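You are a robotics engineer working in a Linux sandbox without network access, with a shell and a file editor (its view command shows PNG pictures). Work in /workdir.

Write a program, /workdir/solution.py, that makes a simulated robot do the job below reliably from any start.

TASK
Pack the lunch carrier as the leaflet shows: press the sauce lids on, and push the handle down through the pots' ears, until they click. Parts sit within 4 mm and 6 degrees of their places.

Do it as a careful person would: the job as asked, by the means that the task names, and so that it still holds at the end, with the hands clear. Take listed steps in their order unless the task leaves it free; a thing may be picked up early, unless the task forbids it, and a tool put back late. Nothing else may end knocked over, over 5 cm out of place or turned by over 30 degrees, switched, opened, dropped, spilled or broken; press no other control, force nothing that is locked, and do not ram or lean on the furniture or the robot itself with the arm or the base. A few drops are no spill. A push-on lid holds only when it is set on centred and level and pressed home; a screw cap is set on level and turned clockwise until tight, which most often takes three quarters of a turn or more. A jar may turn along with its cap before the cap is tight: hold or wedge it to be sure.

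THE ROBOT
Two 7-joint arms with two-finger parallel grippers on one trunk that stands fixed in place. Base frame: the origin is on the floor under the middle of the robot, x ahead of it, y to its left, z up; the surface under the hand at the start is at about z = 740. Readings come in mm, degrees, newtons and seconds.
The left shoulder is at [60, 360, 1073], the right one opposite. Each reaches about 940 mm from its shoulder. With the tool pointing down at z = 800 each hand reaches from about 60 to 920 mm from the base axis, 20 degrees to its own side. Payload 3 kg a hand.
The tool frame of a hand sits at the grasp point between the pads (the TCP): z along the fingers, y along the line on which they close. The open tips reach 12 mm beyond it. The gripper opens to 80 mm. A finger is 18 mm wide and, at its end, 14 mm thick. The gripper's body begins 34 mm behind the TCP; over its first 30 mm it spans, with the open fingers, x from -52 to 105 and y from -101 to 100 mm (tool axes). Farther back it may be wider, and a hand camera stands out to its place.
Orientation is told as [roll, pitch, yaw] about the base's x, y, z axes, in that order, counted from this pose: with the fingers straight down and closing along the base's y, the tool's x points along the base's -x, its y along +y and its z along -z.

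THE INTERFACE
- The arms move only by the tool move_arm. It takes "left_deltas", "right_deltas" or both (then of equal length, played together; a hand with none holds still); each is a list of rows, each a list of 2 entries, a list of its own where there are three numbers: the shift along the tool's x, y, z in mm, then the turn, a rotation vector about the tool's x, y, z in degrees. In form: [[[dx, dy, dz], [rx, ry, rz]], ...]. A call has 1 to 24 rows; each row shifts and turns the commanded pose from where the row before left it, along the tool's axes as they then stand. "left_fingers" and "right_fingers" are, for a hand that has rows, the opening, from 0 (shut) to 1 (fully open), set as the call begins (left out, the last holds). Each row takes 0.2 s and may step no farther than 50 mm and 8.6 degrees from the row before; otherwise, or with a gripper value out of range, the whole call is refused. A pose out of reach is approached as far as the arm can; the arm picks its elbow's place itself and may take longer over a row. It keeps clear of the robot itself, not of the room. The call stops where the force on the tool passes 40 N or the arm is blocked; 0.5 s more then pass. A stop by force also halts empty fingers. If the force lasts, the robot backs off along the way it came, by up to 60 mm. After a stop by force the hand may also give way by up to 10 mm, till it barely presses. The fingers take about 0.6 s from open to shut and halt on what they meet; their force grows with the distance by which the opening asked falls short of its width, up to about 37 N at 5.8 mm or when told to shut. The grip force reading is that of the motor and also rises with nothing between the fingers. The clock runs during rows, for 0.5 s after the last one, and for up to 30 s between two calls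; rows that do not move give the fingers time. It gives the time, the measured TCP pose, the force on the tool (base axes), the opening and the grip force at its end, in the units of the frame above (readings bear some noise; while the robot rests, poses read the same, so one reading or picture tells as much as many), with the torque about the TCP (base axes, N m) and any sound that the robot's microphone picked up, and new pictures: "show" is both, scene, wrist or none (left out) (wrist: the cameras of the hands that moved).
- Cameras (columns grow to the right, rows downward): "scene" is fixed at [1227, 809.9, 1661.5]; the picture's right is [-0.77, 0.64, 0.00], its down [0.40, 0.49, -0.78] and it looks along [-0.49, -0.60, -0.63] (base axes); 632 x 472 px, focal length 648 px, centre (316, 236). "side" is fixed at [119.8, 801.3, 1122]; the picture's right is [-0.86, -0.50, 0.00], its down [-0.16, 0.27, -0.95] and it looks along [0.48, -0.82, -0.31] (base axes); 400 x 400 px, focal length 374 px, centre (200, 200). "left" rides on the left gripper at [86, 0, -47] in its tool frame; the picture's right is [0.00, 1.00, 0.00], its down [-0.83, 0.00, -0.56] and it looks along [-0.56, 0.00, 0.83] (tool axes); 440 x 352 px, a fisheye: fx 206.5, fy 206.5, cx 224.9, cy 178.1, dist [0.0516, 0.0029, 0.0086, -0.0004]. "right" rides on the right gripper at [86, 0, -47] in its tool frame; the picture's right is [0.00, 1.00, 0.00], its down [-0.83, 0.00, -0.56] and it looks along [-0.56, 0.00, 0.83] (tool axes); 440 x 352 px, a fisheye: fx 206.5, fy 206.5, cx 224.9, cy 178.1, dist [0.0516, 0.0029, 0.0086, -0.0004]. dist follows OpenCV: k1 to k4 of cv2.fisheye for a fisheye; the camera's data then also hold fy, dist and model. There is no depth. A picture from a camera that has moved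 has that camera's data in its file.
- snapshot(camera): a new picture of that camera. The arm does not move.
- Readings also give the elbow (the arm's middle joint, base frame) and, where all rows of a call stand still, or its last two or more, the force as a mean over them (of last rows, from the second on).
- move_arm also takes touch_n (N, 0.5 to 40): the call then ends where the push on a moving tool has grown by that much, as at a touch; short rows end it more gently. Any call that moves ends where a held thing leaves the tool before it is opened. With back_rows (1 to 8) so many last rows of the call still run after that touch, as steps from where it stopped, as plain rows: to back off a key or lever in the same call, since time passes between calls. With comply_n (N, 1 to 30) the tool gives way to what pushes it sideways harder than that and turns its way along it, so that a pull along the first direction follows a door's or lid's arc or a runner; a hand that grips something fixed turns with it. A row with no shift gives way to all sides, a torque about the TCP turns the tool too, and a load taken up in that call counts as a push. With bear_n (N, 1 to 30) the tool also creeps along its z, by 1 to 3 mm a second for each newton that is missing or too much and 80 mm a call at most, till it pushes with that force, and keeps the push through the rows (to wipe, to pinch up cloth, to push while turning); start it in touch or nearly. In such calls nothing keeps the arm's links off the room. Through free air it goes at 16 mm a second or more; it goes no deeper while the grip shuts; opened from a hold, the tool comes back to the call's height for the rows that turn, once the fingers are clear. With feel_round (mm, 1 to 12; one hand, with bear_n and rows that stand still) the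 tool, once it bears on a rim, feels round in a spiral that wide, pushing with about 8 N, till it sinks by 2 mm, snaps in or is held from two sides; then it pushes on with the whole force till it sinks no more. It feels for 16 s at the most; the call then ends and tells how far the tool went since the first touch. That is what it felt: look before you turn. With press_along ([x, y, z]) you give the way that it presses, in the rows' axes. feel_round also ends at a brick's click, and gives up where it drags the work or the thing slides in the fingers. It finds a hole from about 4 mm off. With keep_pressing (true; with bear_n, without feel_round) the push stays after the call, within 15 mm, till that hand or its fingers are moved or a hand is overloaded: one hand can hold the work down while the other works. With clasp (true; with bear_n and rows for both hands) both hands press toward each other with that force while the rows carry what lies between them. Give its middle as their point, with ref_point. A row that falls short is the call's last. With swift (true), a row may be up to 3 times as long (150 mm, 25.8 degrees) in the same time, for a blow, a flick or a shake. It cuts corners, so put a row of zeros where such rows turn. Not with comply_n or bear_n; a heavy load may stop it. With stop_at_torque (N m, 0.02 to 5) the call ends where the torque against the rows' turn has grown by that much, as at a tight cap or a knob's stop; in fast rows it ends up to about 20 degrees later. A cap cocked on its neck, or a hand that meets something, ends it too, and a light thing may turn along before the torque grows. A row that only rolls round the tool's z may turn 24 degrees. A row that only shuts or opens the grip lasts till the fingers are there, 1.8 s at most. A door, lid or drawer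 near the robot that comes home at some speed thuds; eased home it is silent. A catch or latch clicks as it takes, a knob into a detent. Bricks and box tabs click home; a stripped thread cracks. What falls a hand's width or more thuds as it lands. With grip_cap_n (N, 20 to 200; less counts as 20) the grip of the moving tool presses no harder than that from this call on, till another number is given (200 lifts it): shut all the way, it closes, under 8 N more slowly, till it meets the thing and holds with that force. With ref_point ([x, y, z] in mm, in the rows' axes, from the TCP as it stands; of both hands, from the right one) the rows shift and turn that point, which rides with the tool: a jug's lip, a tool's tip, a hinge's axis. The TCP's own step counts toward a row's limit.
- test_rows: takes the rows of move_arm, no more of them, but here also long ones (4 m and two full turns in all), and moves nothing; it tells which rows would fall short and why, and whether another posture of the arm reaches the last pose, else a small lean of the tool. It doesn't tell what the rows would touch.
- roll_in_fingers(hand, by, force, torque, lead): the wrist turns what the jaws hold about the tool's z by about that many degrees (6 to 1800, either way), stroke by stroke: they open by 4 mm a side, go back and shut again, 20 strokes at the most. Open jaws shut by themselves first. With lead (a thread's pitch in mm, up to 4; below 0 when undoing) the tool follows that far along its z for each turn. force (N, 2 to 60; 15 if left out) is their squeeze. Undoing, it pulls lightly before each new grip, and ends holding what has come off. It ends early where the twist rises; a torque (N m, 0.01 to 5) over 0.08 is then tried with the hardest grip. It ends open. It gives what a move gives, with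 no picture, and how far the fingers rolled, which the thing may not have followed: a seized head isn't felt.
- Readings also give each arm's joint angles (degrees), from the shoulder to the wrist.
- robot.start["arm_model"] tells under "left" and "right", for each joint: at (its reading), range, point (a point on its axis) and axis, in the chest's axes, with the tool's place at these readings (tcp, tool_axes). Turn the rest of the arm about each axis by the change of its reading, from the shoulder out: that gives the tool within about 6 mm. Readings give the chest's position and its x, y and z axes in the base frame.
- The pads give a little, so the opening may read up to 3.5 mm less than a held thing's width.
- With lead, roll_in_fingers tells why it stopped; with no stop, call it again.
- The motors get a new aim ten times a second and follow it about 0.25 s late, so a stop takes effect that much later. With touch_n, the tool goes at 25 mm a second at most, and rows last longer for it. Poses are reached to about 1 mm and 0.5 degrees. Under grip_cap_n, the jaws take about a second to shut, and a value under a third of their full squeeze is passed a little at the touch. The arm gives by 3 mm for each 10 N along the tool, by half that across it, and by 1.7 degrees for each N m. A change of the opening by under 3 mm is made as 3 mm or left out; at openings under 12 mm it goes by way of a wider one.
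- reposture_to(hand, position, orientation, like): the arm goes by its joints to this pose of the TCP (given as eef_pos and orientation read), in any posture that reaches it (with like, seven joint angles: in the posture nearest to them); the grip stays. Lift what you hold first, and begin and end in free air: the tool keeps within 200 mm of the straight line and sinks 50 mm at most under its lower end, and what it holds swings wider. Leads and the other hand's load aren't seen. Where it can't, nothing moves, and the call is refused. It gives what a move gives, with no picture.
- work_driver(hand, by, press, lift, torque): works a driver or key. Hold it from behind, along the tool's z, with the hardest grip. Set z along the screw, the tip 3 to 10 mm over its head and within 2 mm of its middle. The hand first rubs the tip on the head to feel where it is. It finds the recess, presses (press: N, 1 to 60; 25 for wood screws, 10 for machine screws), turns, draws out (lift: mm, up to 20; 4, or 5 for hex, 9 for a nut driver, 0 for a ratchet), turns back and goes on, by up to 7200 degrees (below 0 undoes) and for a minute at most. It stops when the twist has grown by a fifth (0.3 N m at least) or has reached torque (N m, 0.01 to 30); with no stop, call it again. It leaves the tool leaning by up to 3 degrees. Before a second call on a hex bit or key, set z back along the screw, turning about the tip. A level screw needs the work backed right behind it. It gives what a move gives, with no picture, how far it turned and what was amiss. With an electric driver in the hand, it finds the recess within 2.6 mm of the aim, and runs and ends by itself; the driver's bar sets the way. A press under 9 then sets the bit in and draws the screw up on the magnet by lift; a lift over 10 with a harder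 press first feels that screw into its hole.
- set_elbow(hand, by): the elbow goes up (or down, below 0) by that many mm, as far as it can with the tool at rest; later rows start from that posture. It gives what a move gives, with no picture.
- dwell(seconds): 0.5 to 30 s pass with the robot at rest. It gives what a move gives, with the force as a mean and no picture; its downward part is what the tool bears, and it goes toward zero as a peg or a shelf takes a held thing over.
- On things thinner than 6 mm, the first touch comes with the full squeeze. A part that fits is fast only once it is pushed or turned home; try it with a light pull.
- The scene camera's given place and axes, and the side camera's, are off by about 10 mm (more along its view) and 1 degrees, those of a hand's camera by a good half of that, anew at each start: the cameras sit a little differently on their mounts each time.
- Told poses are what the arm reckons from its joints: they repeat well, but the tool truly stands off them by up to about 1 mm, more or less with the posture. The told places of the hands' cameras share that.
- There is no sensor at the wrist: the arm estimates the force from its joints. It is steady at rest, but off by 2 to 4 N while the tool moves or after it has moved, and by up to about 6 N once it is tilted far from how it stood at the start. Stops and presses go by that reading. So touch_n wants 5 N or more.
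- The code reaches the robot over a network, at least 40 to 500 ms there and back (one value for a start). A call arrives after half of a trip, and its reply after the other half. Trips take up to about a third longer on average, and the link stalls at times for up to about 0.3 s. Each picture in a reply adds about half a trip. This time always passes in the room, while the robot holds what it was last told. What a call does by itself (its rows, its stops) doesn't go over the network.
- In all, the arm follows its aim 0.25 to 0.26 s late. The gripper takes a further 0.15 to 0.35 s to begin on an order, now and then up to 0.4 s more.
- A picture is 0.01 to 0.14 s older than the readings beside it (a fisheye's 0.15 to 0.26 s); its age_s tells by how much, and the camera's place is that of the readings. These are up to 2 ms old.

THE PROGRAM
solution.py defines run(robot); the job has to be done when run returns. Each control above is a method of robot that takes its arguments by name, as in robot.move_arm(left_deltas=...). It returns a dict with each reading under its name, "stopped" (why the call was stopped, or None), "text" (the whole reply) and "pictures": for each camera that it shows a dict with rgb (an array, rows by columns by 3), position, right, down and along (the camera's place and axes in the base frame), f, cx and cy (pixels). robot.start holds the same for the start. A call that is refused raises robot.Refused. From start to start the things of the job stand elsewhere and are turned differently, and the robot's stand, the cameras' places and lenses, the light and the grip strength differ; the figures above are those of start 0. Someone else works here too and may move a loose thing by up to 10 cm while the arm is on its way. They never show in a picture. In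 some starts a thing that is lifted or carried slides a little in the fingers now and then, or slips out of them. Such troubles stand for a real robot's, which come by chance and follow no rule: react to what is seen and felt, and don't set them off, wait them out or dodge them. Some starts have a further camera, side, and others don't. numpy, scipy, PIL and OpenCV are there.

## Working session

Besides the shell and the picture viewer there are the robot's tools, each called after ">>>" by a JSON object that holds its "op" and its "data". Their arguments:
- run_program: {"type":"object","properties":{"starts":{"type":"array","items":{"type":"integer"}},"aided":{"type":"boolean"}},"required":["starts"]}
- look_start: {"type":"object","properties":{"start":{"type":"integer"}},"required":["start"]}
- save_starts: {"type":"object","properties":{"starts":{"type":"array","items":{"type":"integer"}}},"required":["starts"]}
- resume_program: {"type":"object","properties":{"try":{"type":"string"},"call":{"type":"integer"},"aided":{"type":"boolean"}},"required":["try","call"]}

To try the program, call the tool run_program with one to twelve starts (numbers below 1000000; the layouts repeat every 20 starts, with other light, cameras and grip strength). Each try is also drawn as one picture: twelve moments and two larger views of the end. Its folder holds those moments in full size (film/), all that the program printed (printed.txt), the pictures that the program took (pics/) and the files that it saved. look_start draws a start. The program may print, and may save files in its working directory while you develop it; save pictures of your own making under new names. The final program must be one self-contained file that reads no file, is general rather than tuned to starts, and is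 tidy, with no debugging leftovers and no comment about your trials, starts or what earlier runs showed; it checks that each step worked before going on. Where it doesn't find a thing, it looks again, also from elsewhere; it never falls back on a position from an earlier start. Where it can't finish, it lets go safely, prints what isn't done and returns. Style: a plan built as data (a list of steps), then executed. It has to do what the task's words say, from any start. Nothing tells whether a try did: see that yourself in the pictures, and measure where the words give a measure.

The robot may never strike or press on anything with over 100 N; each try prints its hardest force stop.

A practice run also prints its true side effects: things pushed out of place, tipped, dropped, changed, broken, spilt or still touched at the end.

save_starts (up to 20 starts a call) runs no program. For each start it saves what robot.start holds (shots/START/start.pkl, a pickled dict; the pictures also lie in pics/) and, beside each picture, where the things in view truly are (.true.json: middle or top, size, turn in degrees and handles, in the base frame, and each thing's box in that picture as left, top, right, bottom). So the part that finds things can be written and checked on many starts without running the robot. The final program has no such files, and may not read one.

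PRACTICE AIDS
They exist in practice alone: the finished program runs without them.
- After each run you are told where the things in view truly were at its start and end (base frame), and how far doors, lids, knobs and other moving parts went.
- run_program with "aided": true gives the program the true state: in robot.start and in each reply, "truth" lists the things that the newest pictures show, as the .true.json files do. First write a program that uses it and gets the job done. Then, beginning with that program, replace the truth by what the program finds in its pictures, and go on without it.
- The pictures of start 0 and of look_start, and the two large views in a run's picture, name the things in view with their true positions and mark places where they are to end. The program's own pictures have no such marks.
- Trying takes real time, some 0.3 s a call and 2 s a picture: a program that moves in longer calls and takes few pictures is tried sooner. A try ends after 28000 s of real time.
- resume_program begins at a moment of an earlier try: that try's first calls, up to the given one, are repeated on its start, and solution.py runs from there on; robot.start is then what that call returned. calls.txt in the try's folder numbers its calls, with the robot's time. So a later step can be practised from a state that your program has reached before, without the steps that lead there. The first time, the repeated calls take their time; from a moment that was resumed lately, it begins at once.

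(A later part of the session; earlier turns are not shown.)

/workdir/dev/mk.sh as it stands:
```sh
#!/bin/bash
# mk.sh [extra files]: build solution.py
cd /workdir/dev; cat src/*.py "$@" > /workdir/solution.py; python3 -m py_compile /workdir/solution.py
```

```bash
cd /workdir/dev; cat src/60_job.py
```

```text
# ---------------------------------------------------------------- the job

class Unfinished(Exception):
    """The job can't go on."""


@dataclass
class Step:
    """One picture of the leaflet: parts of one kind go to places on or in their holder."""

    words: str
    kind: Kind
    holder: Kind
    places: list
    press: object = None    # how the part is pressed home after it is set on


@dataclass
class Route:
    """How one hand takes a thing and where it sets it down."""

    cost: float
    hand: Hand
    thing: Thing
    grip: Pose
    start: Pose
    end: Pose


# Each round of looks: the tool's x, its height, its pitch, and the y of each look for each hand.
ROUNDS = [(620, 1010, 15, {"right": (-140, -360, -580), "left": (-20, 180, 380)}),
          (540, 1000, 0, {"right": (-60, -240, -420, -600), "left": (60, 240, 420)}),
          (720, 1000, -5, {"right": (-140, -320, -500, -680), "left": (60, 240, 420)})]
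# The sides from which a camera looks at the pots to find its seat: yaw, pitch, roll and distance.
SIDES = [(60, 0, 0, 250), (0, 25, 0, 230), (0, 0, -25, 250), (0, -15, 0, 270), (-70, 0, 0, 250), (-140, 0, 0, 250)]
EYE, GAZE = vec(86, 0, -47), unit(vec(-0.56, 0, 0.83))


class Job:
    def __init__(self, robot):
        self.link = Link(robot)
        self.hands = [Hand(self.link, "right"), Hand(self.link, "left")]
        self.scene = None

    # ---- getting about

    def clear_of_all(self, hand, poses, gap=None):
        points = np.array([pose @ hand.points(gap) for pose in poses])
        return not self.scene or crowding(points, self.scene.blocks(hand.load)).max() < 0.3

    def travel(self, hand, end, gap=None):
        """Moves a hand to a pose, rising on the way no more than it must; the other hand parks first."""
        for other in self.hands:
            if other is not hand and end is not hand.parking and apart(other.pose.place, other.parking.place) > 30:
                self.travel(other, other.parking)
        start = hand.pose
        for z in np.arange(min(start.place[2], end.place[2]), 1200, 15):
            up, over = (pose.at_height(max(z, pose.place[2])) for pose in (start, end))
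            if self.clear_of_all(hand, hand.between(up, over, np.linspace(0, 1, 16)), gap):
                break
        hand.go(*[pose for pose, low in ((up, start), (over, end)) if pose.place[2] > low.place[2]], end, gap=gap)

    def look_from(self, hand, pose, gap=None):
        self.travel(hand, pose, gap)
        return hand.look()

    # ---- finding things

    def look_round(self, hand, x, z, pitch, ys):
        return [self.look_from(hand, Pose((x, y, z), attitude(0, pitch)), 80) for y in ys[hand.name]]

    def study_camera(self, hand):
        """Finds the seat and colour balance of a hand's camera; gives the views that it took."""
        for looks in ROUNDS:
            views = self.look_round(hand, *looks)
            hand.lens.balance(views)
            pots = rough_pots(views)
            if not pots:
                continue
            middle = np.mean([pose.place for pose in pots], 0) + 48 * UP
            for yaw, pitch, roll, distance in SIDES:
                axes = attitude(yaw * hand.side, pitch, roll * hand.side)
                hand.move(Pose(middle - axes @ (EYE + distance * GAZE), axes))
                views.append(hand.look())
            if calibrate(hand.lens, views):
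                return views
        raise Unfinished(f"the {hand.name} hand's camera can't make out the pots")

    def begin(self):
        chart = Chart([view for hand in self.hands for view in self.study_camera(hand)])
        board = next(chart.spots(BOARD_PATCH), None)
        beyond = (spot for spot in chart.spots(LEAFLET_PATCH, TABLE) if board and spot.place[0] > board.place[0])
        leaflet = next(beyond, None)
        if not leaflet:
            raise Unfinished("the board or the leaflet is not to be seen")
        self.scene = Scene(board, leaflet)
        self.scene.notice(chart)
        if not self.scene.all(BLUE_POT):
            self.survey(BLUE_POT)
        self.scene.all(BLUE_POT)[0].packed = True

    def survey(self, wanted):
        """Looks over the table anew, from ever other places till all parts of one kind are found."""
        views = []
        for looks in ROUNDS:
            views += [view for hand in self.hands for view in self.look_round(hand, *looks)]
            found = not any(thing.packed for thing in self.scene.things) or self.scene.follow_carrier(views)
            seen = self.scene.notice(Chart(views))
            self.scene.things = [t for t in self.scene.things if t.packed or t in seen or t.kind is not wanted]
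            if found and len(self.scene.all(wanted)) == wanted.count:
                return
        if not found or all(thing.packed for thing in self.scene.all(wanted)):
            raise Unfinished(f"a {wanted.name} is missing" if found else "the carrier is not to be seen")

    # ---- choosing how to move a thing

    def options(self, thing, pose, gap, grips=None):
        """For each hand and grip: the cost of the best turning of a part at a pose, and that turning."""
        poses, blocks, points, best = thing.kind.turnings(pose), self.scene.blocks(thing), gripper(gap), {}
        for grip in grips or thing.kind.grips:
            tools = [pose @ grip for pose in poses]
            crowded = crowding(np.array([tool @ points for tool in tools]), blocks)
            for hand in self.hands:
                costs = [cost + hand.strain(tool) if cost < np.inf else cost for cost, tool in zip(crowded, tools)]
                best[hand, grip] = min(costs), poses[np.argmin(costs)]
        return best

    def route(self, things, goal, drop):
        """The easiest way to bring one of the things to a goal with one grip, if there is one."""
        kind, routes = things[0].kind, []
        puts = self.options(things[0], goal.shifted(drop * UP), kind.width + 5)
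        for thing in things:
            for (hand, grip), (cost, start) in self.options(thing, thing.pose, kind.width + kind.margin).items():
                way = apart(hand.pose.place, start.place) / 100
                routes.append(Route(cost + way + puts[hand, grip][0], hand, thing, grip, start, puts[hand, grip][1]))
        best = min(routes, key=lambda route: route.cost)
        return best if best.cost < np.inf else None

    def relay(self, things, goal):
        """A route to a free place from where one of the things can be brought to its goal."""
        for thing in things:
            places = sorted(self.scene.free_places(thing), key=lambda pose: max(
                apart(pose.place, hand.shoulder) for hand in self.hands))
            for place in places[:60:4]:
                route = self.route([thing], place, 0)
                if route and self.route([replace(thing, pose=place)], goal, thing.kind.drop):
                    return route
        raise Mishap(f"no hand can get at a {things[0].kind.name}")

    # ---- taking and setting down

    def take(self, route):
        """Looks twice on the way down, grips the thing and lifts it; False if it lies elsewhere by now."""
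        hand, thing, kind = route.hand, route.thing, route.thing.kind
        views = [self.look_from(hand, (route.start @ route.grip).shifted(130 * UP), kind.width + kind.margin)]
        if thing not in self.scene.notice(Chart(views, thing.pose.place, (140, 140))):
            raise Mishap(f"the {kind.name} is not where it was seen")
        start = kind.aligned(thing.pose, route.start)
        if apart(start.place, route.start.place) > 12:
            return False
        views.append(self.look_from(hand, hand.backed(40, start @ route.grip)))
        spot = upright(start @ (kind.patch.height * UP), bearing(start.axis))
        thing.pose, agreed = self.scene.examine(kind, spot, views, [start])
        if agreed < SURE:
            raise Mishap(f"the {kind.name} can't be made out from near")
        tool = kind.aligned(thing.pose, start) @ route.grip
        if crowding(np.array([tool @ gripper(hand.gap)]), self.scene.blocks(thing))[0] == np.inf:
            return False
        hand.go(hand.backed(20, tool))
        hand.settle(hand.backed(20, tool))
        if hand.feel(tool) > 2.5:
            raise Mishap(f"the fingers met something on their way to the {kind.name}")
        held = hand.pose.inverse @ tool @ route.grip.inverse
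        hand.fingers(0, grip_cap_n=kind.squeeze)
        if not hand.holds(kind):
            raise Mishap(f"the fingers missed the {kind.name}")
        hand.load, hand.held = thing, held.shifted((0, route.grip.inverse.place[1] - held.place[1], 0))
        hand.go(hand.pose.shifted(25 * UP), step=12)
        self.last_view = views[-1]
        return True

    def lookout(self, hand, tool, holder):
        """A pose near `tool`, pointing down, from which the camera sees the carrier past the load."""
        view = self.last_view.at(Pose())
        view.gap = hand.gap
        view = view.behind(hand.load.kind.blocks_at(hand.held))
        lean, yaw, _ = hand.lean_and_twist(tool)
        base = tool if length(lean) < 30 else Pose(tool.place, attitude(yaw))
        outlines = [thing.pose @ thing.kind.outline[0].corners.mean(1) for thing in (self.scene.top, holder)]
        shifts = [z * UP + out * way for z in (60, 100, 150) for out in (0, 50, 100, 150) for way in heading(np.arange(0, 360, 45))]

        def cost(shift):
            there = view.at(base.shifted(shift))
            unseen = sum(max(0.2, 1 - there.sees(points).mean()) for points in outlines)
            return 100 * unseen + length(shift) / 15 + hand.strain(there.hand_pose) - 10 * min(there.clarity(outlines[0]).min(), 0.7)

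        poses = (base.shifted(shift) for shift in sorted(shifts, key=cost))
        return next((pose for pose in poses if self.clear_of_all(hand, [pose])), base.shifted(200 * UP))

    def check_hold(self, hand, view):
        """Finds whether, and how far, the load has slid in the fingers."""
        kind, view = hand.load.kind, view.at(Pose())
        held, agreed = measure(kind, hand.held, [view], kind.play, 8 if kind.wall else 0)
        if not hand.holds(kind) or agreed < SURE - 0.15:
            raise Mishap(f"the {kind.name} has slipped")
        moved = length(np.subtract(*(view.project(pose @ (10 * UP)) for pose in (held, hand.held))))
        if kind.radius > 50 or moved > 4 or angle_between(held.axis, hand.held.axis) > 4:
            hand.held = held

    def lower(self, hand, end, drop):
        """Brings the load down to a pose, or by `drop` over it; gives how far short it stays."""
        tool = end @ hand.held.inverse
        above = tool.shifted((20 + drop + 125 * (hand.load.kind is HANDLE)) * UP)
        self.travel(hand, above.shifted(25 * UP))
        hand.go(above, step=15)
        hand.settle(above)
        return hand.feel(tool.shifted((drop or -2) * UP), step=4) - (0 if drop else 2)

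    def let_go(self, hand):
        thing, hand.load = hand.load, None
        thing.pose = hand.pose @ hand.held
        hand.fingers(thing.kind.width + (5 if thing.kind.width > 10 else 11))
        hand.go(hand.backed(45), step=15)

    def set_aside(self, hand, end):
        self.lower(hand, end, 0)
        self.let_go(hand)

    def set_on(self, route, holder, place):
        """Sets the load on its place, as measured just before."""
        hand, kind, end = route.hand, route.thing.kind, route.end
        for _ in range(3):
            view = self.look_from(hand, self.lookout(hand, end @ hand.held.inverse, holder))
            self.check_hold(hand, view)
            view = view.behind(kind.blocks_at(hand.pose @ hand.held))
            before = self.scene.top.pose
            if not self.scene.follow_carrier([view]):
                raise Mishap("the carrier is not where it was seen")
            if holder.kind is CUP:
                pose, agreed = fit(CUP.outline, holder.pose, [view], (2, 2, 0, 0, 0, 0))
                holder.pose = pose if agreed > SURE else holder.pose
            end = kind.aligned(holder.pose @ place, self.scene.top.pose @ before.inverse @ end)
            if apart(self.scene.top.pose.place, before.place) > 10:
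                continue
            if self.lower(hand, end, kind.drop) < (8 if kind is HANDLE else 3):
                self.let_go(hand)
                route.thing.pose = end
                return
        raise Mishap(f"the {kind.name} does not go down to its place")

    # ---- checking and pressing

    def inspect(self, hand, thing, goal):
        """Looks from two heights whether a thing sits at its goal."""
        kind, before = thing.kind, self.scene.top.pose
        _, yaw, _ = hand.lean_and_twist(hand.pose)
        views = [hand.look(), self.look_from(hand, Pose(hand.pose.place + 80 * UP, attitude(yaw)))]
        if kind.radius < 50 and self.scene.follow_carrier(views):
            goal = self.scene.top.pose @ before.inverse @ goal
        pose, agreed = measure(kind, goal, views, kind.play)
        error = goal.inverse @ kind.aligned(pose, goal)
        self.report(thing, error, agreed)
        thing.pose = upright((*pose.place[:2], goal.place[2]), pose.yaw)
        return True

    def report(self, thing, error, agreed):
        pass

    def press(self, hand, force):
        """Bears down till a click is heard."""
        clicks = self.link.clicks
        for push in (force, force + 6):
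            hand.move(rest=10, bear_n=push)
            if self.link.clicks > clicks:
                break
        return self.link.clicks > clicks

    def over(self, thing, grip, gap):
        """Brings the hand that gets there most easily to just over a grip on a packed thing."""
        options = self.options(thing, thing.pose, gap, [grip])
        hand = min(self.hands, key=lambda hand: options[hand, grip][0] + apart(hand.pose.place, thing.pose.place) / 20)
        tool = options[hand, grip][1] @ grip
        self.travel(hand, hand.backed(45, tool), gap)
        hand.go(hand.backed(8, tool), step=15)
        hand.settle(hand.backed(8, tool))
        return hand, tool

    def press_lid(self, lid):
        hand, tool = self.over(lid, Pose(21 * UP, attitude()), 0)
        home = self.press(hand, 24)
        hand.go(hand.backed(50), step=15)
        return home

    def press_handle(self, handle):
        hand, tool = self.over(handle, Pose(3 * UP, attitude(90)), 36)
        hand.feel(tool)
        hand.fingers(0, grip_cap_n=200)
        home = self.press(hand, 24)
        hand.fingers(36)
        hand.go(hand.backed(60), step=15)
        return home

    # ---- the steps

    def vacancies(self, step):
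        filled = [thing.pose.place for thing in self.scene.all(step.kind) if thing.packed]
        return [(holder, place) for holder in self.scene.all(step.holder) for place in step.places
                if all(apart(holder.pose @ place.place, there) > 15 for there in filled)]

    def pack_one(self, step, holder, place):
        things = [thing for thing in self.scene.all(step.kind) if not thing.packed]
        if not things:
            raise Mishap(f"no loose {step.kind.name} is known")
        route = self.route(things, holder.pose @ place, step.kind.drop)
        if not route:
            route = self.relay(things, holder.pose @ place)
            if self.take(route):
                self.set_aside(route.hand, route.end)
        elif self.take(route):
            self.set_on(route, holder, place)
            if self.inspect(route.hand, route.thing, route.thing.pose):
                route.thing.packed = not step.press or step.press(self, route.thing)

    def free_hands(self):
        """Sets down what a hand still holds and draws both hands back."""
        for hand in self.hands:
            thing = hand.load
            if thing and hand.holds(thing.kind):
                grip = hand.held.inverse
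                places = sorted(self.scene.free_places(thing), key=lambda pose: apart(pose.place, thing.pose.place))
                ends = (self.options(thing, place, hand.gap + 11, [grip])[hand, grip] for place in places)
                self.set_aside(hand, next((end for cost, end in ends if cost < np.inf), thing.pose))
            hand.load = None
            if hand.pose.place[2] < 970:
                hand.fingers(hand.gap + 6)
                hand.move(hand.backed(45), step=15)

    def carry_out(self, step):
        trouble = None
        for _ in range(2 * step.kind.count + 8):
            try:
                if trouble:
                    self.free_hands()
                    self.survey(step.kind)
                    trouble = None
                if not self.vacancies(step):
                    return
                self.pack_one(step, *self.vacancies(step)[0])
            except Mishap as mishap:
                trouble = mishap
                print(f"{step.words}: {mishap}")
        if self.vacancies(step):
            raise Unfinished(trouble or "it does not stay in its place")

    def finish(self):
        try:
            self.free_hands()
            for hand in self.hands:
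                self.travel(hand, hand.parking)
        except Mishap as mishap:
            print(f"The hands could not be cleared: {mishap}")


PLAN = [
    Step("a potato into each quarter of the blue pot", POTATO, BLUE_POT,
         [Pose((x, y, 4.5)) for x in (27, -27) for y in (27, -27)]),
    Step("the yellow pot onto the blue one", YELLOW_POT, BLUE_POT, [Pose(STOREY * UP)]),
    Step("a corn slice into each quarter of the yellow pot", CORN, YELLOW_POT,
         [Pose((x, y, 4.5)) for x in (27, -27) for y in (27, -27)]),
    Step("the green pot onto the yellow one", GREEN_POT, YELLOW_POT, [Pose(STOREY * UP)]),
    Step("a sauce cup into each ring of the green pot", CUP, GREEN_POT, [Pose((x, 0, 4.5)) for x in (30, -30)]),
    Step("a lid pressed onto each sauce cup", SAUCE_LID, CUP, [Pose(24 * UP)], Job.press_lid),
    Step("the red lid onto the green pot", RED_LID, GREEN_POT, [Pose(STOREY * UP)]),
    Step("the handle pushed down through the ears", HANDLE, RED_LID, [Pose(61.4 * UP)], Job.press_handle),
]


def run(robot):
    job, left = Job(robot), list(PLAN)
    try:
        job.begin()
        while left:
            job.carry_out(left[0])
            left.pop(0)
    except (Mishap, Unfinished) as reason:
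        print(f"Not done: {'; '.join(step.words for step in left)}. Reason: {reason}.")
    else:
        print("The lunch carrier is packed.")
    job.finish()
```

```bash
cd /workdir/dev; ./mk.sh devlog.py; cat off.py m.py; ls /workdir/runs /workdir/v | head -80
```

```text
import glob, json, os, sys, pickle, numpy as np, cv2, time
import camlib, rec
src=''.join(open(f).read() for f in sorted(glob.glob('/workdir/dev/src/*.py')))
open('/tmp/sol_off.py','w').write(src)
exec(compile(src,'/tmp/sol_off.py','exec'),globals())
np.set_printoptions(precision=2,suppress=True,linewidth=200)
def canvas(v,sc=2): return cv2.resize(np.clip(v.rgb*v.lens.gain,0,255).astype(np.uint8),None,fx=sc,fy=sc,interpolation=cv2.INTER_CUBIC)
def dots(im,uv,col,sc=2,r=1):
    for p in np.asarray(uv).reshape(-1,2):
        if np.all(np.abs(p)<5000): cv2.circle(im,(int(round(((p[0]+.5)*sc-.5)*16)),int(round(((p[1]+.5)*sc-.5)*16))),int(r*16),col,-1,cv2.LINE_AA,4)
def montage(name,ims,cols):
    h=max(i.shape[0] for i in ims); w=max(i.shape[1] for i in ims)
    ims=[cv2.copyMakeBorder(i,0,h-i.shape[0],0,w-i.shape[1],cv2.BORDER_CONSTANT) for i in ims]
    while len(ims)%cols: ims.append(np.zeros_like(ims[0]))
    camlib.save(f'/workdir/v/{name}.png',np.vstack([np.hstack(ims[i:i+cols]) for i in range(0,len(ims),cols)]))
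def plane(v,o,ex,ey,w,h,res,grid=10):
    gx,gy=np.meshgrid(np.arange(-w/2,w/2,res),np.arange(-h/2,h/2,res))
    im=np.clip(v.colours(np.asarray(o,float)+gx[...,None]*np.asarray(ex)+gy[...,None]*np.asarray(ey)),0,255).astype(np.uint8).copy()
    if grid:
        for g in np.arange(-(w//2//grid)*grid,w/2+1,grid):
            for k in np.arange(-(h//2//grid)*grid,h/2+1,grid):
                cv2.circle(im,(int(round((g+w/2)/res)),int(round((k+h/2)/res))),2 if (g==0 or k==0) else 1,(0,255,255),-1)
    return im
def top(v,o,w,h,res,grid=10): return plane(v,o,[0,1,0],[1,0,0],w,h,res,grid)
def overlay(v,outline,pose,sc=2,crop=None,text=None,im=None):
    im=canvas(v,sc) if im is None else im; P=[]
    for s in outline:
        e=Edges(v,s,pose,2); uv=v.project(pose@e.points); P.append(uv)
        dots(im,uv[e.good],(0,255,0),sc,1); dots(im,uv[e.visible&~e.good],(255,0,255),sc,1)
    if crop:
        c=(np.concatenate(P).mean(0)*sc).astype(int); im=cv2.getRectSubPix(im,(crop,crop),(float(c[0]),float(c[1])))
    if text: cv2.putText(im,text,(3,14),0,.45,(255,255,0),1)
    return im
def rviews(run):
    R=rec.load(run); out={}
    for h in ('right','left'):
        L=Lens(); out[h]=[]
        for n,name,kw,r in R:
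            if 'rgb' in (r.get('pictures') or {}).get(h,{}):
                ro,pi,ya=r[h+'_orientation']
                v=View(r['pictures'][h],Pose(r[h+'_eef_pos'],attitude(ya,pi,ro)),r[h+'_finger_gap'],L); v.tag=r['tag'] or 'start'; v.n=n; v.truth=r.get('truth'); v.hand=h; out[h].append(v)
        if out[h]: L.balance(out[h][1:4] or out[h])
    return R[0][3].get('truth'),out
def seat(views,x):
    views[0].lens.seat=np.array(x)
    for v in views: v.reseat()
def tpose(t):
    return upright(vec(*t['centre'][:2],t['centre'][2]-t['size'][2]/2),t['yaw'])
# m.py run cols scale [n...| tagword]
from off import *
T,V=rviews(sys.argv[1]); A=sorted([v for h in V for v in V[h] if v.n],key=lambda v:v.n); sel=sys.argv[4:]
def ok(v):
    for s in sel:
        if s.isdigit() and v.n==int(s): return True
        if '-' in s and s.replace('-','').isdigit():
            a,b=map(int,s.split('-'))
            if a<=v.n<=b: return True
        if not s[0].isdigit() and s in v.tag: return True
    return not sel
ims=[]
for v in filter(ok,A):
    im=canvas(v,float(sys.argv[3])); cv2.putText(im,f'{v.n}{v.hand[0]} {v.tag[:22]}',(3,16),0,.55,(255,255,0),2); ims.append(im)
montage('a',ims,int(sys.argv[2]))
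/workdir/runs:
002_start14
003_start0
004_start0
004_start14
004_start3
004_start8
005_start0
006_start21
006_start22
006_start28
006_start33
006_start35
006_start37
007_start0
008_start0
009_start0
010_start0
011_start0
012_start0

/workdir/v:
a.png
all_left.png
all_right.png
b.png
leaf.png
s0_left.png
s0_right.png
s0_scene.png
s0_side.png
scenes0.png
scenes1.png
scenes2.png
scenes3.png
truth.txt
```

>>> {"op": "run_program", "data": {"starts": [0]}}

```text
start 0: the program ran to its end; ended at 692 s after 291 calls; force stops 0; side effects: none; picture: runs/013_start0/film.png
truly, at the start (base frame, mm): blue carrier pot middle [640.0, -50.0, 773.0], turned -90.0 degrees; yellow carrier pot middle [683.0, 125.0, 773.0], turned -90.0 degrees; green carrier pot middle [522.0, 125.0, 773.0], turned -90.0 degrees; red carrier lid middle [727.0, 352.0, 763.0], turned 135.0 degrees; boiled potato middle [747.0, -167.0, 764.0], turned 87.0 degrees; corn cob slice middle [560.0, -175.0, 761.0], turned -90.0 degrees; boiled potato middle [821.0, -339.0, 756.0], turned 177.0 degrees; corn cob slice middle [738.0, -222.0, 761.0], turned 3.0 degrees; boiled potato middle [647.0, -175.0, 764.0], turned 10.0 degrees; corn cob slice middle [488.0, -175.0, 761.0], turned -90.0 degrees; boiled potato middle [468.0, -329.0, 764.0], turned 87.0 degrees; corn cob slice middle [488.0, -243.0, 761.0], turned -90.0 degrees; chilli sauce cup middle [560.0, 335.0, 762.0], turned -90.0 degrees; chilli sauce cup middle [560.0, 260.0, 762.0], turned -90.0 degrees; sauce cup lid middle [492.0, 397.0, 749.0], turned 92.0 degrees; sauce cup lid middle [449.0, 247.0, 752.0], turned -78.0 degrees
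truly, at the end (base frame, mm): blue carrier pot middle [640.0, -50.0, 773.0], turned -90.0 degrees; yellow carrier pot middle [683.0, 125.0, 773.0], turned -90.0 degrees; green carrier pot middle [522.0, 125.0, 773.0], turned -90.0 degrees; red carrier lid middle [727.0, 352.0, 763.0], turned 135.0 degrees; boiled potato middle [614.0, -77.0, 769.0], turned 12.0 degrees; corn cob slice middle [560.0, -175.0, 761.0], turned -90.0 degrees; boiled potato middle [666.0, -78.0, 769.0], turned -168.0 degrees; corn cob slice middle [738.0, -222.0, 761.0], turned 3.0 degrees; boiled potato middle [668.0, -23.0, 769.0], turned -35.0 degrees; corn cob slice middle [488.0, -175.0, 761.0], turned -90.0 degrees; boiled potato middle [610.0, -23.0, 769.0], turned -168.0 degrees; corn cob slice middle [488.0, -243.0, 761.0], turned -90.0 degrees; chilli sauce cup middle [560.0, 335.0, 762.0], turned -90.0 degrees; chilli sauce cup middle [560.0, 260.0, 762.0], turned -90.0 degrees; sauce cup lid middle [492.0, 397.0, 749.0], turned 92.0 degrees; sauce cup lid middle [449.0, 247.0, 752.0], turned -78.0 degrees
the yellow pot onto the blue one: the yellow pot is not where it was seen
the yellow pot onto the blue one: the yellow pot is not where it was seen
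the yellow pot onto the blue one: the yellow pot is not where it was seen
the yellow pot onto the blue one: the yellow pot is not where it was seen
the yellow pot onto the blue one: the yellow pot is not where it was seen
the yellow pot onto the blue one: the yellow pot is not where it was seen
the yellow pot onto the blue one: the yellow pot is not where it was seen
the yellow pot onto the blue one: the yellow pot is not where it was seen
the yellow pot onto the blue one: the yellow pot is not where it was seen
the yellow pot onto the blue one: the yellow pot is not where it was seen
Not done: the yellow pot onto the blue one; a corn slice into each quarter of the yellow pot; the green pot onto the yellow one; a sauce cup into each ring of the green pot; a lid pressed onto each sauce cup; the red lid onto the green pot; the handle pushed down through the ears. Reason: the yellow pot is not where it was seen.
```

```bash
cd /workdir/runs/013_start0; head -120 log.txt | cut -c1-230; tail -2 log.txt
```

```text
TAG begin
   #1 l t2 n9   [480.0, 520.6, 1040.4] [-0.1, -0.1, 0.0] F [0.8, 1.8, 1.1] g 79.9 0.0
   #2 r t4 n2  {'fingers': 1.0} [619.6, -139.9, 1009.8] [0.1, 15.0, 0.0] F [2.0, 0.2, 0.4] g 79.9 0.0
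   #3 r t5 n1  {'show': 'wrist'} [619.6, -140.0, 1010.0] [0.1, 14.9, -0.1] F [2.0, 0.9, 1.7] g 79.9 0.0
   #4 r t8 n9  {'fingers': 1.0} [620.8, -359.1, 1010.5] [-0.1, 15.2, 0.0] F [-0.8, 0.0, 1.1] g 79.9 0.0
   #5 r t9 n1  {'show': 'wrist'} [620.6, -359.2, 1010.6] [-0.2, 15.2, 0.0] F [-0.8, 0.1, 1.1] g 79.9 0.1
   #6 r t12 n9  {'fingers': 1.0} [619.9, -581.1, 1009.9] [0.2, 14.8, 0.2] F [1.0, -0.5, 0.8] g 79.9 0.0
   #7 r t13 n1  {'show': 'wrist'} [619.9, -580.7, 1009.4] [0.1, 14.9, 0.2] F [1.0, 0.1, 0.6] g 79.9 0.1
   #8 r t18 n21   [588.5, 100.1, 956.0] [0.0, 0.0, -60.4] F [0.9, 0.5, 0.0] g 79.9 0.1
   #9 r t19 n1  {'show': 'wrist'} [588.6, 99.6, 956.1] [0.1, 0.1, -60.3] F [1.8, -0.1, 0.5] g 79.9 0.1
   #10 r t23 n14   [635.5, 51.3, 945.2] [-0.1, 24.9, 0.4] F [1.1, -0.7, 1.4] g 79.9 0.0
   #11 r t24 n1  {'show': 'wrist'} [635.9, 51.4, 944.9] [-0.1, 24.9, 0.3] F [1.1, -0.3, 1.9] g 79.9 0.0
   #12 r t27 n8   [560.0, -15.4, 940.6] [24.9, 0.0, -0.2] F [1.9, 0.9, 1.0] g 79.9 0.1
   #13 r t28 n1  {'show': 'wrist'} [560.0, -15.0, 940.6] [24.8, 0.1, -0.2] F [2.6, 1.3, 0.4] g 79.9 0.1
   #14 r t30 n7   [505.8, 52.4, 950.7] [0.3, -15.1, 0.0] F [1.5, -0.5, 1.0] g 79.9 0.0
   #15 r t31 n1  {'show': 'wrist'} [505.8, 52.4, 950.7] [0.4, -15.1, 0.0] F [1.4, -0.5, 1.1] g 79.9 0.0
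   #16 r t35 n14   [594.5, 1.2, 956.0] [0.1, 0.0, 69.8] F [-0.5, 0.6, 1.9] g 79.9 0.0
   #17 r t36 n1  {'show': 'wrist'} [594.7, 0.9, 956.2] [0.1, 0.0, 69.7] F [0.2, 0.8, 2.0] g 79.9 0.1
   #18 r t40 n12   [654.8, 17.7, 956.1] [0.3, 0.3, 140.3] F [0.6, 0.3, 1.3] g 79.9 0.2
   #19 r t41 n1  {'show': 'wrist'} [654.9, 17.6, 956.2] [0.3, 0.3, 140.2] F [1.1, 0.5, 1.4] g 79.9 0.1
   #20 r t47 n21   [479.2, -519.1, 1038.7] [0.1, 0.1, -0.1] F [0.2, -0.4, 1.7] g 79.9 0.2
   #21 l t51 n17  {'fingers': 1.0} [619.5, -20.0, 1010.1] [0.0, 14.9, 0.0] F [-0.4, 0.5, -0.1] g 79.9 0.1
   #22 l t52 n1  {'show': 'wrist'} [619.5, -19.7, 1010.4] [-0.1, 14.9, 0.0] F [-0.4, 0.4, -0.1] g 79.9 0.1
   #23 l t55 n8  {'fingers': 1.0} [620.7, 180.0, 1010.2] [0.0, 15.1, 0.0] F [-1.1, 0.7, 1.1] g 79.9 0.0
   #24 l t56 n1  {'show': 'wrist'} [620.7, 179.8, 1010.3] [0.1, 15.1, 0.0] F [-0.9, 0.7, 0.9] g 79.9 0.0
   #25 l t59 n9  {'fingers': 1.0} [619.8, 380.3, 1010.2] [0.0, 15.1, 0.0] F [0.8, 0.6, 0.3] g 79.9 0.1
   #26 l t60 n1  {'show': 'wrist'} [619.8, 380.2, 1010.2] [0.1, 15.1, 0.0] F [0.7, 0.7, 0.4] g 79.9 0.1
   #27 l t64 n13   [583.3, 17.8, 956.2] [0.0, 0.1, 60.1] F [-1.0, 1.7, -0.2] g 79.9 0.1
   #28 l t65 n1  {'show': 'wrist'} [583.2, 18.0, 956.2] [0.0, 0.2, 60.0] F [-0.5, 1.4, 0.2] g 79.9 0.1
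   #29 l t69 n14   [631.4, 65.2, 944.0] [0.1, 25.0, 0.1] F [-1.0, 0.9, 0.3] g 79.9 0.0
   #30 l t70 n1  {'show': 'wrist'} [631.8, 64.9, 944.3] [0.1, 24.9, 0.1] F [-0.7, 0.5, 0.1] g 79.9 0.0
   #31 l t72 n8   [555.6, 132.6, 941.7] [-24.9, -0.1, -0.2] F [-0.9, 1.7, 1.0] g 79.9 0.1
   #32 l t73 n1  {'show': 'wrist'} [555.6, 132.5, 941.5] [-24.8, 0.1, -0.2] F [-0.8, 1.9, 1.2] g 79.9 0.1
   #33 l t76 n7   [501.2, 64.8, 949.9] [-0.1, -15.5, 0.4] F [-0.3, -0.2, 0.7] g 79.9 0.1
   #34 l t77 n1  {'show': 'wrist'} [501.3, 64.8, 950.0] [-0.2, -15.5, 0.4] F [0.3, 0.1, 1.0] g 79.9 0.0
   #35 l t80 n14   [591.0, 114.2, 955.8] [-0.1, -0.1, -70.0] F [-0.3, -0.1, 0.4] g 79.9 0.0
   #36 l t82 n1  {'show': 'wrist'} [590.9, 114.4, 955.7] [-0.1, -0.1, -70.0] F [-0.4, 0.2, 0.4] g 79.9 0.0
   #37 l t85 n12   [650.3, 99.8, 955.9] [-0.4, -0.1, -140.2] F [0.0, 1.1, 0.5] g 79.9 0.1
   #38 l t86 n1  {'show': 'wrist'} [650.1, 99.9, 956.0] [-0.4, -0.1, -140.1] F [-0.1, 1.1, 0.4] g 79.9 0.1
SCENE blue pot[639.8 -49.7 747.6]y90.0t0.1 yellow pot[682.5 125.1 748.2]y90.0t0.2 green pot[521.3 125.1 748. ]y-90.0t0.0 red lid[725.2 351.8 747.8]y-0.0t0.0 handle[ 679.5 -385.1  756. ]y90.0t90.0 potato[ 821.6 -339.4  740. ]y-0.0t
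TAG take right cost 51 potato[ 468.2 -330.2  747.7]y0.0t0.0 pick [ 465.2 -332.   772.2]rpy[ 0. -7. 30.] put [615.3 -25.2 784.7]rpy[  0.  -7. 135.]
   #39 l t99 n21   [481.1, 520.0, 1039.0] [-0.2, 0.0, -0.2] F [0.6, 1.9, -1.2] g 79.9 0.1
   #40 r t102 n9  {'fingers': 0.6} [464.9, -331.4, 902.3] [-0.2, -7.1, 29.8] F [0.8, 0.5, 2.8] g 48.1 0.0
   #41 r t103 n1  {'show': 'wrist'} [465.0, -331.7, 902.3] [-0.1, -7.2, 29.7] F [0.7, 0.4, 2.7] g 48.1 0.1
   #42 r t105 n6   [460.6, -334.2, 811.8] [-0.1, -6.9, 30.3] F [0.0, -1.4, -0.3] g 48.1 0.1
   #43 r t106 n1  {'show': 'wrist'} [460.8, -334.3, 811.7] [-0.1, -6.9, 30.2] F [-0.1, -1.1, -0.3] g 48.1 0.2
   #44 r t107 n1   [462.1, -333.0, 792.9] [-0.1, -6.9, 30.3] F [0.5, 0.3, 0.6] g 48.1 0.1
   #45 r t108 n1   [462.8, -333.1, 791.7] [0.4, -7.1, 29.8] F [-0.2, 0.5, 2.0] g 48.1 0.0
   #46 r t109 n1   [462.8, -333.5, 792.1] [-0.1, -7.2, 29.8] F [0.2, 1.6, 2.2] g 48.1 0.2
   #47 r t112 n7  {'touch_n': 7} [464.1, -331.6, 772.6] [0.1, -6.8, 30.2] F [-0.3, -0.1, 2.7] g 48.1 0.0
   #48 r t114 n5  {'grip_cap_n': 20.0, 'fingers': 0.0} [464.1, -331.5, 772.8] [0.1, -6.8, 30.2] F [-0.4, -0.1, 2.6] g 37.3 17.3
   #49 r t116 n6   [464.0, -331.5, 797.4] [0.1, -6.8, 30.2] F [1.2, 1.7, 1.6] g 37.3 17.8
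TOOK True potato[ 467.7 -330.   747.9]y48.8t0.0
TAG set potato
   #50 r t121 n19   [616.1, -24.6, 844.8] [-0.1, -6.9, 135.1] F [0.3, 0.0, -0.6] g 37.3 17.3
   #51 r t122 n1  {'show': 'wrist'} [616.2, -24.9, 845.0] [-0.1, -6.8, 135.0] F [0.1, -0.2, -0.6] g 37.3 17.4
HOLD potato shift(tool) [-0.5  0.2  0.4] rot [0. 0. 0.] agree 0.74 used False
FOLLOW True blue pot[639.1 -49.3 747.7]y90.0t0.0 moved [-0.6  0.4] 0.0 agree 0.74
   #52 r t123 n2   [614.6, -25.0, 829.7] [0.4, -6.8, 135.5] F [2.5, 0.9, 0.4] g 37.3 18.0
   #53 r t125 n2   [614.8, -25.0, 805.1] [-0.2, -6.8, 135.1] F [0.7, -0.4, 1.2] g 37.3 17.4
   #54 r t127 n9  {'touch_n': 7} [614.7, -25.5, 784.5] [0.4, -6.8, 135.0] F [0.8, 0.5, 0.7] g 37.3 17.7
LOWER short -0.3 end [612.1 -22.3 752.2]y135.0t0.0 is [611.8 -22.8 759.8]y134.8t0.3
   #55 r t130 n5  {'fingers': 0.53} [614.8, -25.5, 784.6] [0.4, -6.8, 135.0] F [0.8, 0.6, 1.1] g 42.4 0.2
   #56 r t132 n6   [619.1, -29.9, 829.3] [0.4, -6.8, 135.0] F [0.6, -0.7, 2.3] g 42.4 0.1
TAG inspect potato
   #57 r t133 n1  {'show': 'wrist'} [618.9, -29.6, 829.0] [0.4, -6.8, 135.0] F [0.5, -0.6, 2.2] g 42.4 0.0
   #58 r t135 n6   [619.3, -29.9, 909.2] [-0.2, 0.0, 135.2] F [0.3, 1.4, 0.9] g 42.4 0.0
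   #59 r t136 n1  {'show': 'wrist'} [618.9, -29.5, 908.7] [-0.2, 0.0, 135.2] F [-0.2, 1.3, 1.1] g 42.4 0.0
FOLLOW True blue pot[639.3 -49.3 747.7]y90.0t0.0 moved [0.1 0. ] 0.0 agree 0.70
CHECK potato err [0.7 1.  0.8]y-0.0t0.0 agree 0.85
TAG take right cost 55 potato[ 645.6 -174.3  747.6]y-0.0t0.0 pick [ 645.6 -177.8  772.1]rpy[-0. -7. 90.] put [663.8 -24.8 784.7]rpy[-0. -7. 45.]
   #60 r t139 n10  {'fingers': 0.6} [646.0, -177.9, 902.7] [0.0, -7.1, 90.1] F [0.3, 0.3, 1.0] g 48.3 0.0
   #61 r t140 n1  {'show': 'wrist'} [645.9, -177.7, 902.6] [0.0, -7.1, 90.2] F [0.1, 0.3, 1.1] g 48.3 0.1
   #62 r t143 n6   [645.5, -183.5, 812.5] [0.1, -7.1, 89.7] F [-0.2, -0.6, 1.9] g 48.3 0.0
   #63 r t144 n1  {'show': 'wrist'} [645.5, -183.7, 811.9] [0.1, -7.1, 89.7] F [0.8, 0.1, 1.7] g 48.3 0.0
   #64 r t145 n1   [645.9, -181.0, 793.1] [0.3, -6.7, 90.2] F [0.1, -0.4, 0.1] g 48.3 0.1
   #65 r t146 n1   [645.7, -180.9, 792.1] [0.0, -7.1, 89.7] F [-0.4, 0.8, 0.5] g 48.3 0.0
   #66 r t148 n7  {'touch_n': 7} [645.8, -178.5, 772.5] [-0.2, -6.9, 90.1] F [-0.4, 0.6, 2.3] g 48.3 0.0
   #67 r t151 n5  {'grip_cap_n': 20.0, 'fingers': 0.0} [645.8, -178.5, 772.7] [-0.2, -6.9, 90.1] F [-0.3, 0.6, 2.3] g 37.5 17.4
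   #68 r t153 n6   [645.5, -178.5, 797.2] [-0.2, -6.9, 90.1] F [0.8, -0.6, -0.4] g 37.5 18.0
TOOK True potato[ 645.8 -175.   748.1]y90.0t0.0
TAG set potato
   #69 r t156 n12   [663.5, -23.7, 844.1] [-0.3, -7.1, 45.5] F [1.8, -1.3, 0.1] g 37.5 17.7
   #70 r t157 n1  {'show': 'wrist'} [663.6, -24.1, 844.4] [-0.3, -7.1, 45.5] F [0.5, -1.2, 0.8] g 37.5 18.1
HOLD potato shift(tool) [ 1.1  0.5 -0.2] rot [0. 0. 0.] agree 0.88 used False
FOLLOW True blue pot[640.1 -49.5 747.7]y90.0t0.0 moved [ 0.8 -0.2] 0.0 agree 0.78
   #71 r t159 n3   [664.5, -25.1, 830.0] [0.2, -6.6, 45.0] F [1.5, 0.7, 2.6] g 37.5 18.1
   #72 r t160 n2   [665.1, -24.7, 805.0] [-0.6, -7.2, 45.0] F [1.0, -1.6, 1.3] g 37.5 17.4
   #73 r t161 n1   [664.5, -25.7, 803.9] [-0.1, -7.0, 45.0] F [0.4, -0.8, 1.6] g 37.5 17.3
   #74 r t162 n1   [664.3, -24.5, 804.9] [-0.1, -6.5, 45.0] F [2.0, -0.7, 1.0] g 37.5 18.0
   #75 r t165 n9  {'touch_n': 7} [664.9, -25.3, 784.4] [-0.1, -7.0, 45.0] F [1.1, -0.1, 1.1] g 37.5 17.6
LOWER short -0.2 end [667.1 -22.5 752.2]y45.0t0.0 is [667.4 -22.8 760. ]y44.9t0.1
   #76 r t167 n5  {'fingers': 0.53} [664.9, -25.3, 784.4] [0.0, -7.0, 45.0] F [1.2, -0.1, 1.3] g 42.4 0.1
   #77 r t169 n7   [660.6, -28.8, 829.2] [-0.1, -7.0, 45.0] F [0.2, 0.6, 0.6] g 42.4 0.0
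TAG inspect potato
   #78 r t170 n1  {'show': 'wrist'} [660.6, -28.8, 828.9] [-0.1, -7.0, 45.0] F [0.2, 0.6, 0.6] g 42.4 0.0
   #79 r t173 n6   [660.2, -28.6, 909.2] [0.1, 0.0, 45.1] F [1.0, -1.2, 0.9] g 42.4 0.1
   #80 r t174 n1  {'show': 'wrist'} [660.2, -28.6, 908.9] [0.1, 0.0, 45.1] F [1.0, -1.2, 0.9] g 42.4 0.0
FOLLOW True blue pot[640.  -49.5 747.7]y90.0t0.0 moved [-0.1  0.1] 0.0 agree 0.78
CHECK potato err [-0.5  0.   1.3]y-0.0t0.0 agree 0.82
TAG take right cost 59 potato[ 746.3 -168.   748. ]y-0.0t0.0 pick [ 744.5 -164.9  772.5]rpy[ -0.   7. 120.] put [615.4 -74.  784.7]rpy[ 0.  7. 45.]
   #81 r t178 n13  {'fingers': 0.6} [744.4, -165.2, 903.2] [-0.1, 7.2, 119.9] F [-0.1, 0.3, 1.9] g 48.3 0.0
   #82 r t179 n1  {'show': 'wrist'} [744.4, -165.2, 903.1] [-0.1, 7.2, 119.9] F [-0.5, -0.6, 2.5] g 48.3 0.0
   #83 r t181 n6   [743.4, -160.9, 812.3] [-0.1, 7.2, 120.0] F [1.4, -0.7, 2.4] g 48.3 0.1
   #84 r t182 n1  {'show': 'wrist'} [743.4, -161.1, 812.5] [-0.1, 7.2, 119.9] F [1.3, -0.7, 2.3] g 48.3 0.1
   #85 r t183 n1   [743.3, -161.5, 791.4] [0.1, 6.7, 120.5] F [-0.7, -1.2, 1.5] g 48.3 0.1
   #86 r t184 n1   [743.6, -162.9, 792.4] [-0.1, 7.2, 119.9] F [0.6, -0.8, 2.2] g 48.3 0.1
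   #87 r t185 n1   [743.9, -162.7, 792.2] [0.0, 6.7, 119.9] F [0.3, -0.9, 0.8] g 48.3 0.1
   #88 r t188 n8  {'touch_n': 7} [745.1, -164.4, 771.4] [-0.1, 7.2, 119.9] F [0.5, -0.7, 3.4] g 48.3 0.0
   #89 r t190 n5  {'grip_cap_n': 20.0, 'fingers': 0.0} [745.2, -164.4, 771.7] [-0.1, 7.2, 119.9] F [0.5, -0.8, 3.3] g 37.5 17.5
   #90 r t192 n6   [744.7, -163.7, 796.3] [-0.1, 7.2, 119.9] F [1.0, 0.7, -0.5] g 37.5 17.1
TOOK True potato[ 746.7 -167.5  747.6]y120.0t0.0
TAG set potato
   #91 r t196 n15   [651.5, -39.0, 884.6] [0.1, 7.4, 45.1] F [1.4, -0.5, 1.4] g 37.5 17.4
   #92 r t198 n1  {'show': 'wrist'} [651.5, -39.1, 884.3] [0.1, 7.4, 45.1] F [1.4, -0.5, 1.5] g 37.5 17.3
HOLD potato shift(tool) [ 1.1  0.2 -0.5] rot [0. 0. 0.] agree 0.82 used False
FOLLOW True blue pot[640.1 -49.6 747.7]y90.0t0.0 moved [ 0.2 -0.2] 0.0 agree 0.84
   #93 r t199 n3   [615.0, -74.0, 829.3] [-0.1, 7.3, 44.6] F [1.2, 1.7, 1.0] g 37.5 17.3
   #94 r t200 n2   [616.2, -74.5, 803.8] [-0.5, 6.9, 45.1] F [1.2, -1.6, 0.2] g 37.5 17.3
   #95 r t202 n1   [615.2, -73.3, 803.5] [0.0, 7.4, 44.6] F [0.9, -1.0, 1.3] g 37.5 17.4
   #291 l t692 n20   [479.3, 519.8, 1038.8] [0.0, 0.0, 0.0] F [-0.8, 0.9, 1.4] g 28.9 0.0
cpu 36.3
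```

```bash
cd /workdir/runs/013_start0; grep -n -A6 "TAG take.*yellow" log.txt | head -24 | cut -c1-230; grep -n SCENE log.txt | head -3 | cut -c1-900; cd /workdir/dev; python3 m.py 013_start0 3 1.3 yellow >/dev/null; ls -la /workdir/v/a.png
```

```text
161:TAG take left cost 7 yellow pot[682.5 125.1 748.2]y90.0t0.2 pick [637.2 170.5 790.3]rpy[  -0.   -0. -135.] put [593.9  -4.1 834.7]rpy[   0.    0. -135.]
162-   #123 r t256 n20   [480.1, -520.4, 1039.6] [0.0, -0.2, 0.2] F [0.6, 0.3, 0.5] g 42.4 0.0
163-   #124 l t261 n20  {'fingers': 0.28} [638.6, 171.3, 919.9] [-0.3, -0.1, -135.0] F [-1.2, 0.7, -0.1] g 22.1 0.0
164-   #125 l t262 n1  {'show': 'wrist'} [638.6, 171.4, 920.3] [-0.2, -0.1, -134.9] F [-0.9, 0.7, 0.0] g 22.1 0.1
165-PRINT the yellow pot onto the blue one: the yellow pot is not where it was seen
166-   #126 l t265 n5  {'fingers': 0.35} [638.6, 171.4, 920.2] [-0.2, -0.1, -134.9] F [-1.0, 0.7, -0.1] g 28.1 0.1
167-   #127 l t267 n7   [638.8, 171.4, 965.0] [-0.1, -0.1, -134.9] F [-1.3, 0.8, 1.4] g 28.1 0.0
--
185:TAG take left cost 5 yellow pot[682.4 124.8 748.3]y90.0t0.1 pick [637.  170.3 790.4]rpy[  -0.   -0. -135.] put [594.5  -4.6 834.7]rpy[   0.    0. -135.]
186-   #142 l t309 n22  {'fingers': 0.28} [636.3, 169.8, 920.4] [0.0, 0.0, -135.3] F [-0.3, 3.0, 2.3] g 22.4 0.0
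187-   #143 l t310 n1  {'show': 'wrist'} [636.2, 169.9, 920.5] [0.0, 0.0, -135.2] F [-0.4, 2.8, 2.3] g 22.4 0.2
188-PRINT the yellow pot onto the blue one: the yellow pot is not where it was seen
189-   #144 l t313 n5  {'fingers': 0.35} [636.2, 169.9, 920.4] [0.0, 0.0, -135.2] F [-0.3, 2.9, 2.4] g 28.4 0.0
190-   #145 l t315 n7   [635.6, 170.3, 965.2] [0.0, 0.0, -135.2] F [-0.3, 0.4, -0.1] g 28.4 0.1
191-TAG survey yellow pot
--
208:TAG take left cost 5 yellow pot[682.4 125.1 748.1]y90.0t0.1 pick [637.  170.5 790.3]rpy[  -0.   -0. -135.] put [594.4  -4.8 834.7]rpy[   0.    0. -135.]
209-   #160 l t355 n22  {'fingers': 0.28} [638.8, 170.7, 920.3] [-0.1, 0.1, -134.8] F [-0.2, 3.1, 1.2] g 22.4 0.1
210-   #161 l t356 n1  {'show': 'wrist'} [638.7, 170.7, 920.3] [-0.1, 0.1, -134.7] F [-0.1, 3.0, 1.2] g 22.4 0.0
211-PRINT the yellow pot onto the blue one: the yellow pot is not where it was seen
212-   #162 l t358 n5  {'fingers': 0.35} [638.7, 170.7, 920.3] [-0.1, 0.1, -134.7] F [-0.2, 3.0, 1.2] g 28.4 0.1
213-   #163 l t361 n7   [638.5, 170.9, 965.5] [-0.1, 0.1, -134.7] F [-0.7, 2.2, 1.9] g 28.4 0.0
214-TAG survey yellow pot
--
40:SCENE blue pot[639.8 -49.7 747.6]y90.0t0.1 yellow pot[682.5 125.1 748.2]y90.0t0.2 green pot[521.3 125.1 748. ]y-90.0t0.0 red lid[725.2 351.8 747.8]y-0.0t0.0 handle[ 679.5 -385.1  756. ]y90.0t90.0 potato[ 821.6 -339.4  740. ]y-0.0t0.0 potato[ 745.7 -167.2  747.9]y-0.0t0.0 potato[ 468.2 -330.2  747.7]y0.0t0.0 potato[ 645.6 -174.3  747.6]y-0.0t0.0 corn slice[ 737.1 -222.   748. ]y0.0t0.0 corn slice[ 559.6 -174.8  747.9]y-0.0t0.0 corn slice[ 487.5 -174.9  748. ]y0.0t0.0 corn slice[ 487.8 -242.8  748. ]y0.0t0.0 sauce cup[559.  260.5 748.2]y0.0t0.0 sauce cup[558.8 335.1 748. ]y-0.0t0.0 sauce lid[491.2 396.1 744. ]y-0.1t10.6 sauce lid[448.6 246.9 747.3]y-0.0t0.0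 seats [array([11.9,  7.5, -4.8,  0.5,  0.3, -0.4]), array([-0.1,  4.4,  0.7, -0.1,  0.4, -0.2])]
184:SCENE yellow pot[682.4 124.8 748.3]y90.0t0.1 green pot[521.2 125.1 747.9]y90.0t0.1 red lid[725.3 351.7 747.8]y-0.0t0.0 handle[ 679.8 -385.   756. ]y90.0t90.0 corn slice[ 737.3 -221.7  747.9]y-0.0t0.0 corn slice[ 559.7 -175.2  747.9]y-0.0t0.0 corn slice[ 487.3 -174.9  747.9]y0.0t0.0 corn slice[ 488.  -242.9  747.9]y0.0t0.0 sauce cup[558.8 260.1 748. ]y-0.0t0.0 sauce cup[558.9 335.1 748.1]y0.0t0.0 sauce lid[491.1 396.2 743.6]y-0.0t10.9 sauce lid[449.2 247.2 747.9]y-0.0t0.0
207:SCENE yellow pot[682.4 125.1 748.1]y90.0t0.1 green pot[521.1 125.4 747.9]y-90.0t0.1 red lid[725.1 351.9 747.7]y-0.0t0.0 handle[ 679.6 -385.2  756. ]y89.9t90.0 corn slice[ 737.1 -221.9  748. ]y-0.0t0.0 corn slice[ 559.5 -175.1  748. ]y-0.0t0.0 corn slice[ 487.5 -174.8  747.9]y0.0t0.0 corn slice[ 487.9 -243.   748. ]y-0.0t0.0 sauce cup[558.8 260.4 748. ]y-0.0t0.0 sauce cup[559.  335.1 748. ]y-0.0t0.0 sauce lid[490.9 396.3 743.6]y-0.1t10.7 sauce lid[449.1 247.5 747.9]y-0.0t0.0
-rw-r--r-- 1 agent agent 22622050 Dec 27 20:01 /workdir/v/a.png
```

```bash
cd /workdir/dev; python3 m.py 013_start0 3 1.3 125 41 43 51 57 59 >/dev/null
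```

```text
(no output)
```

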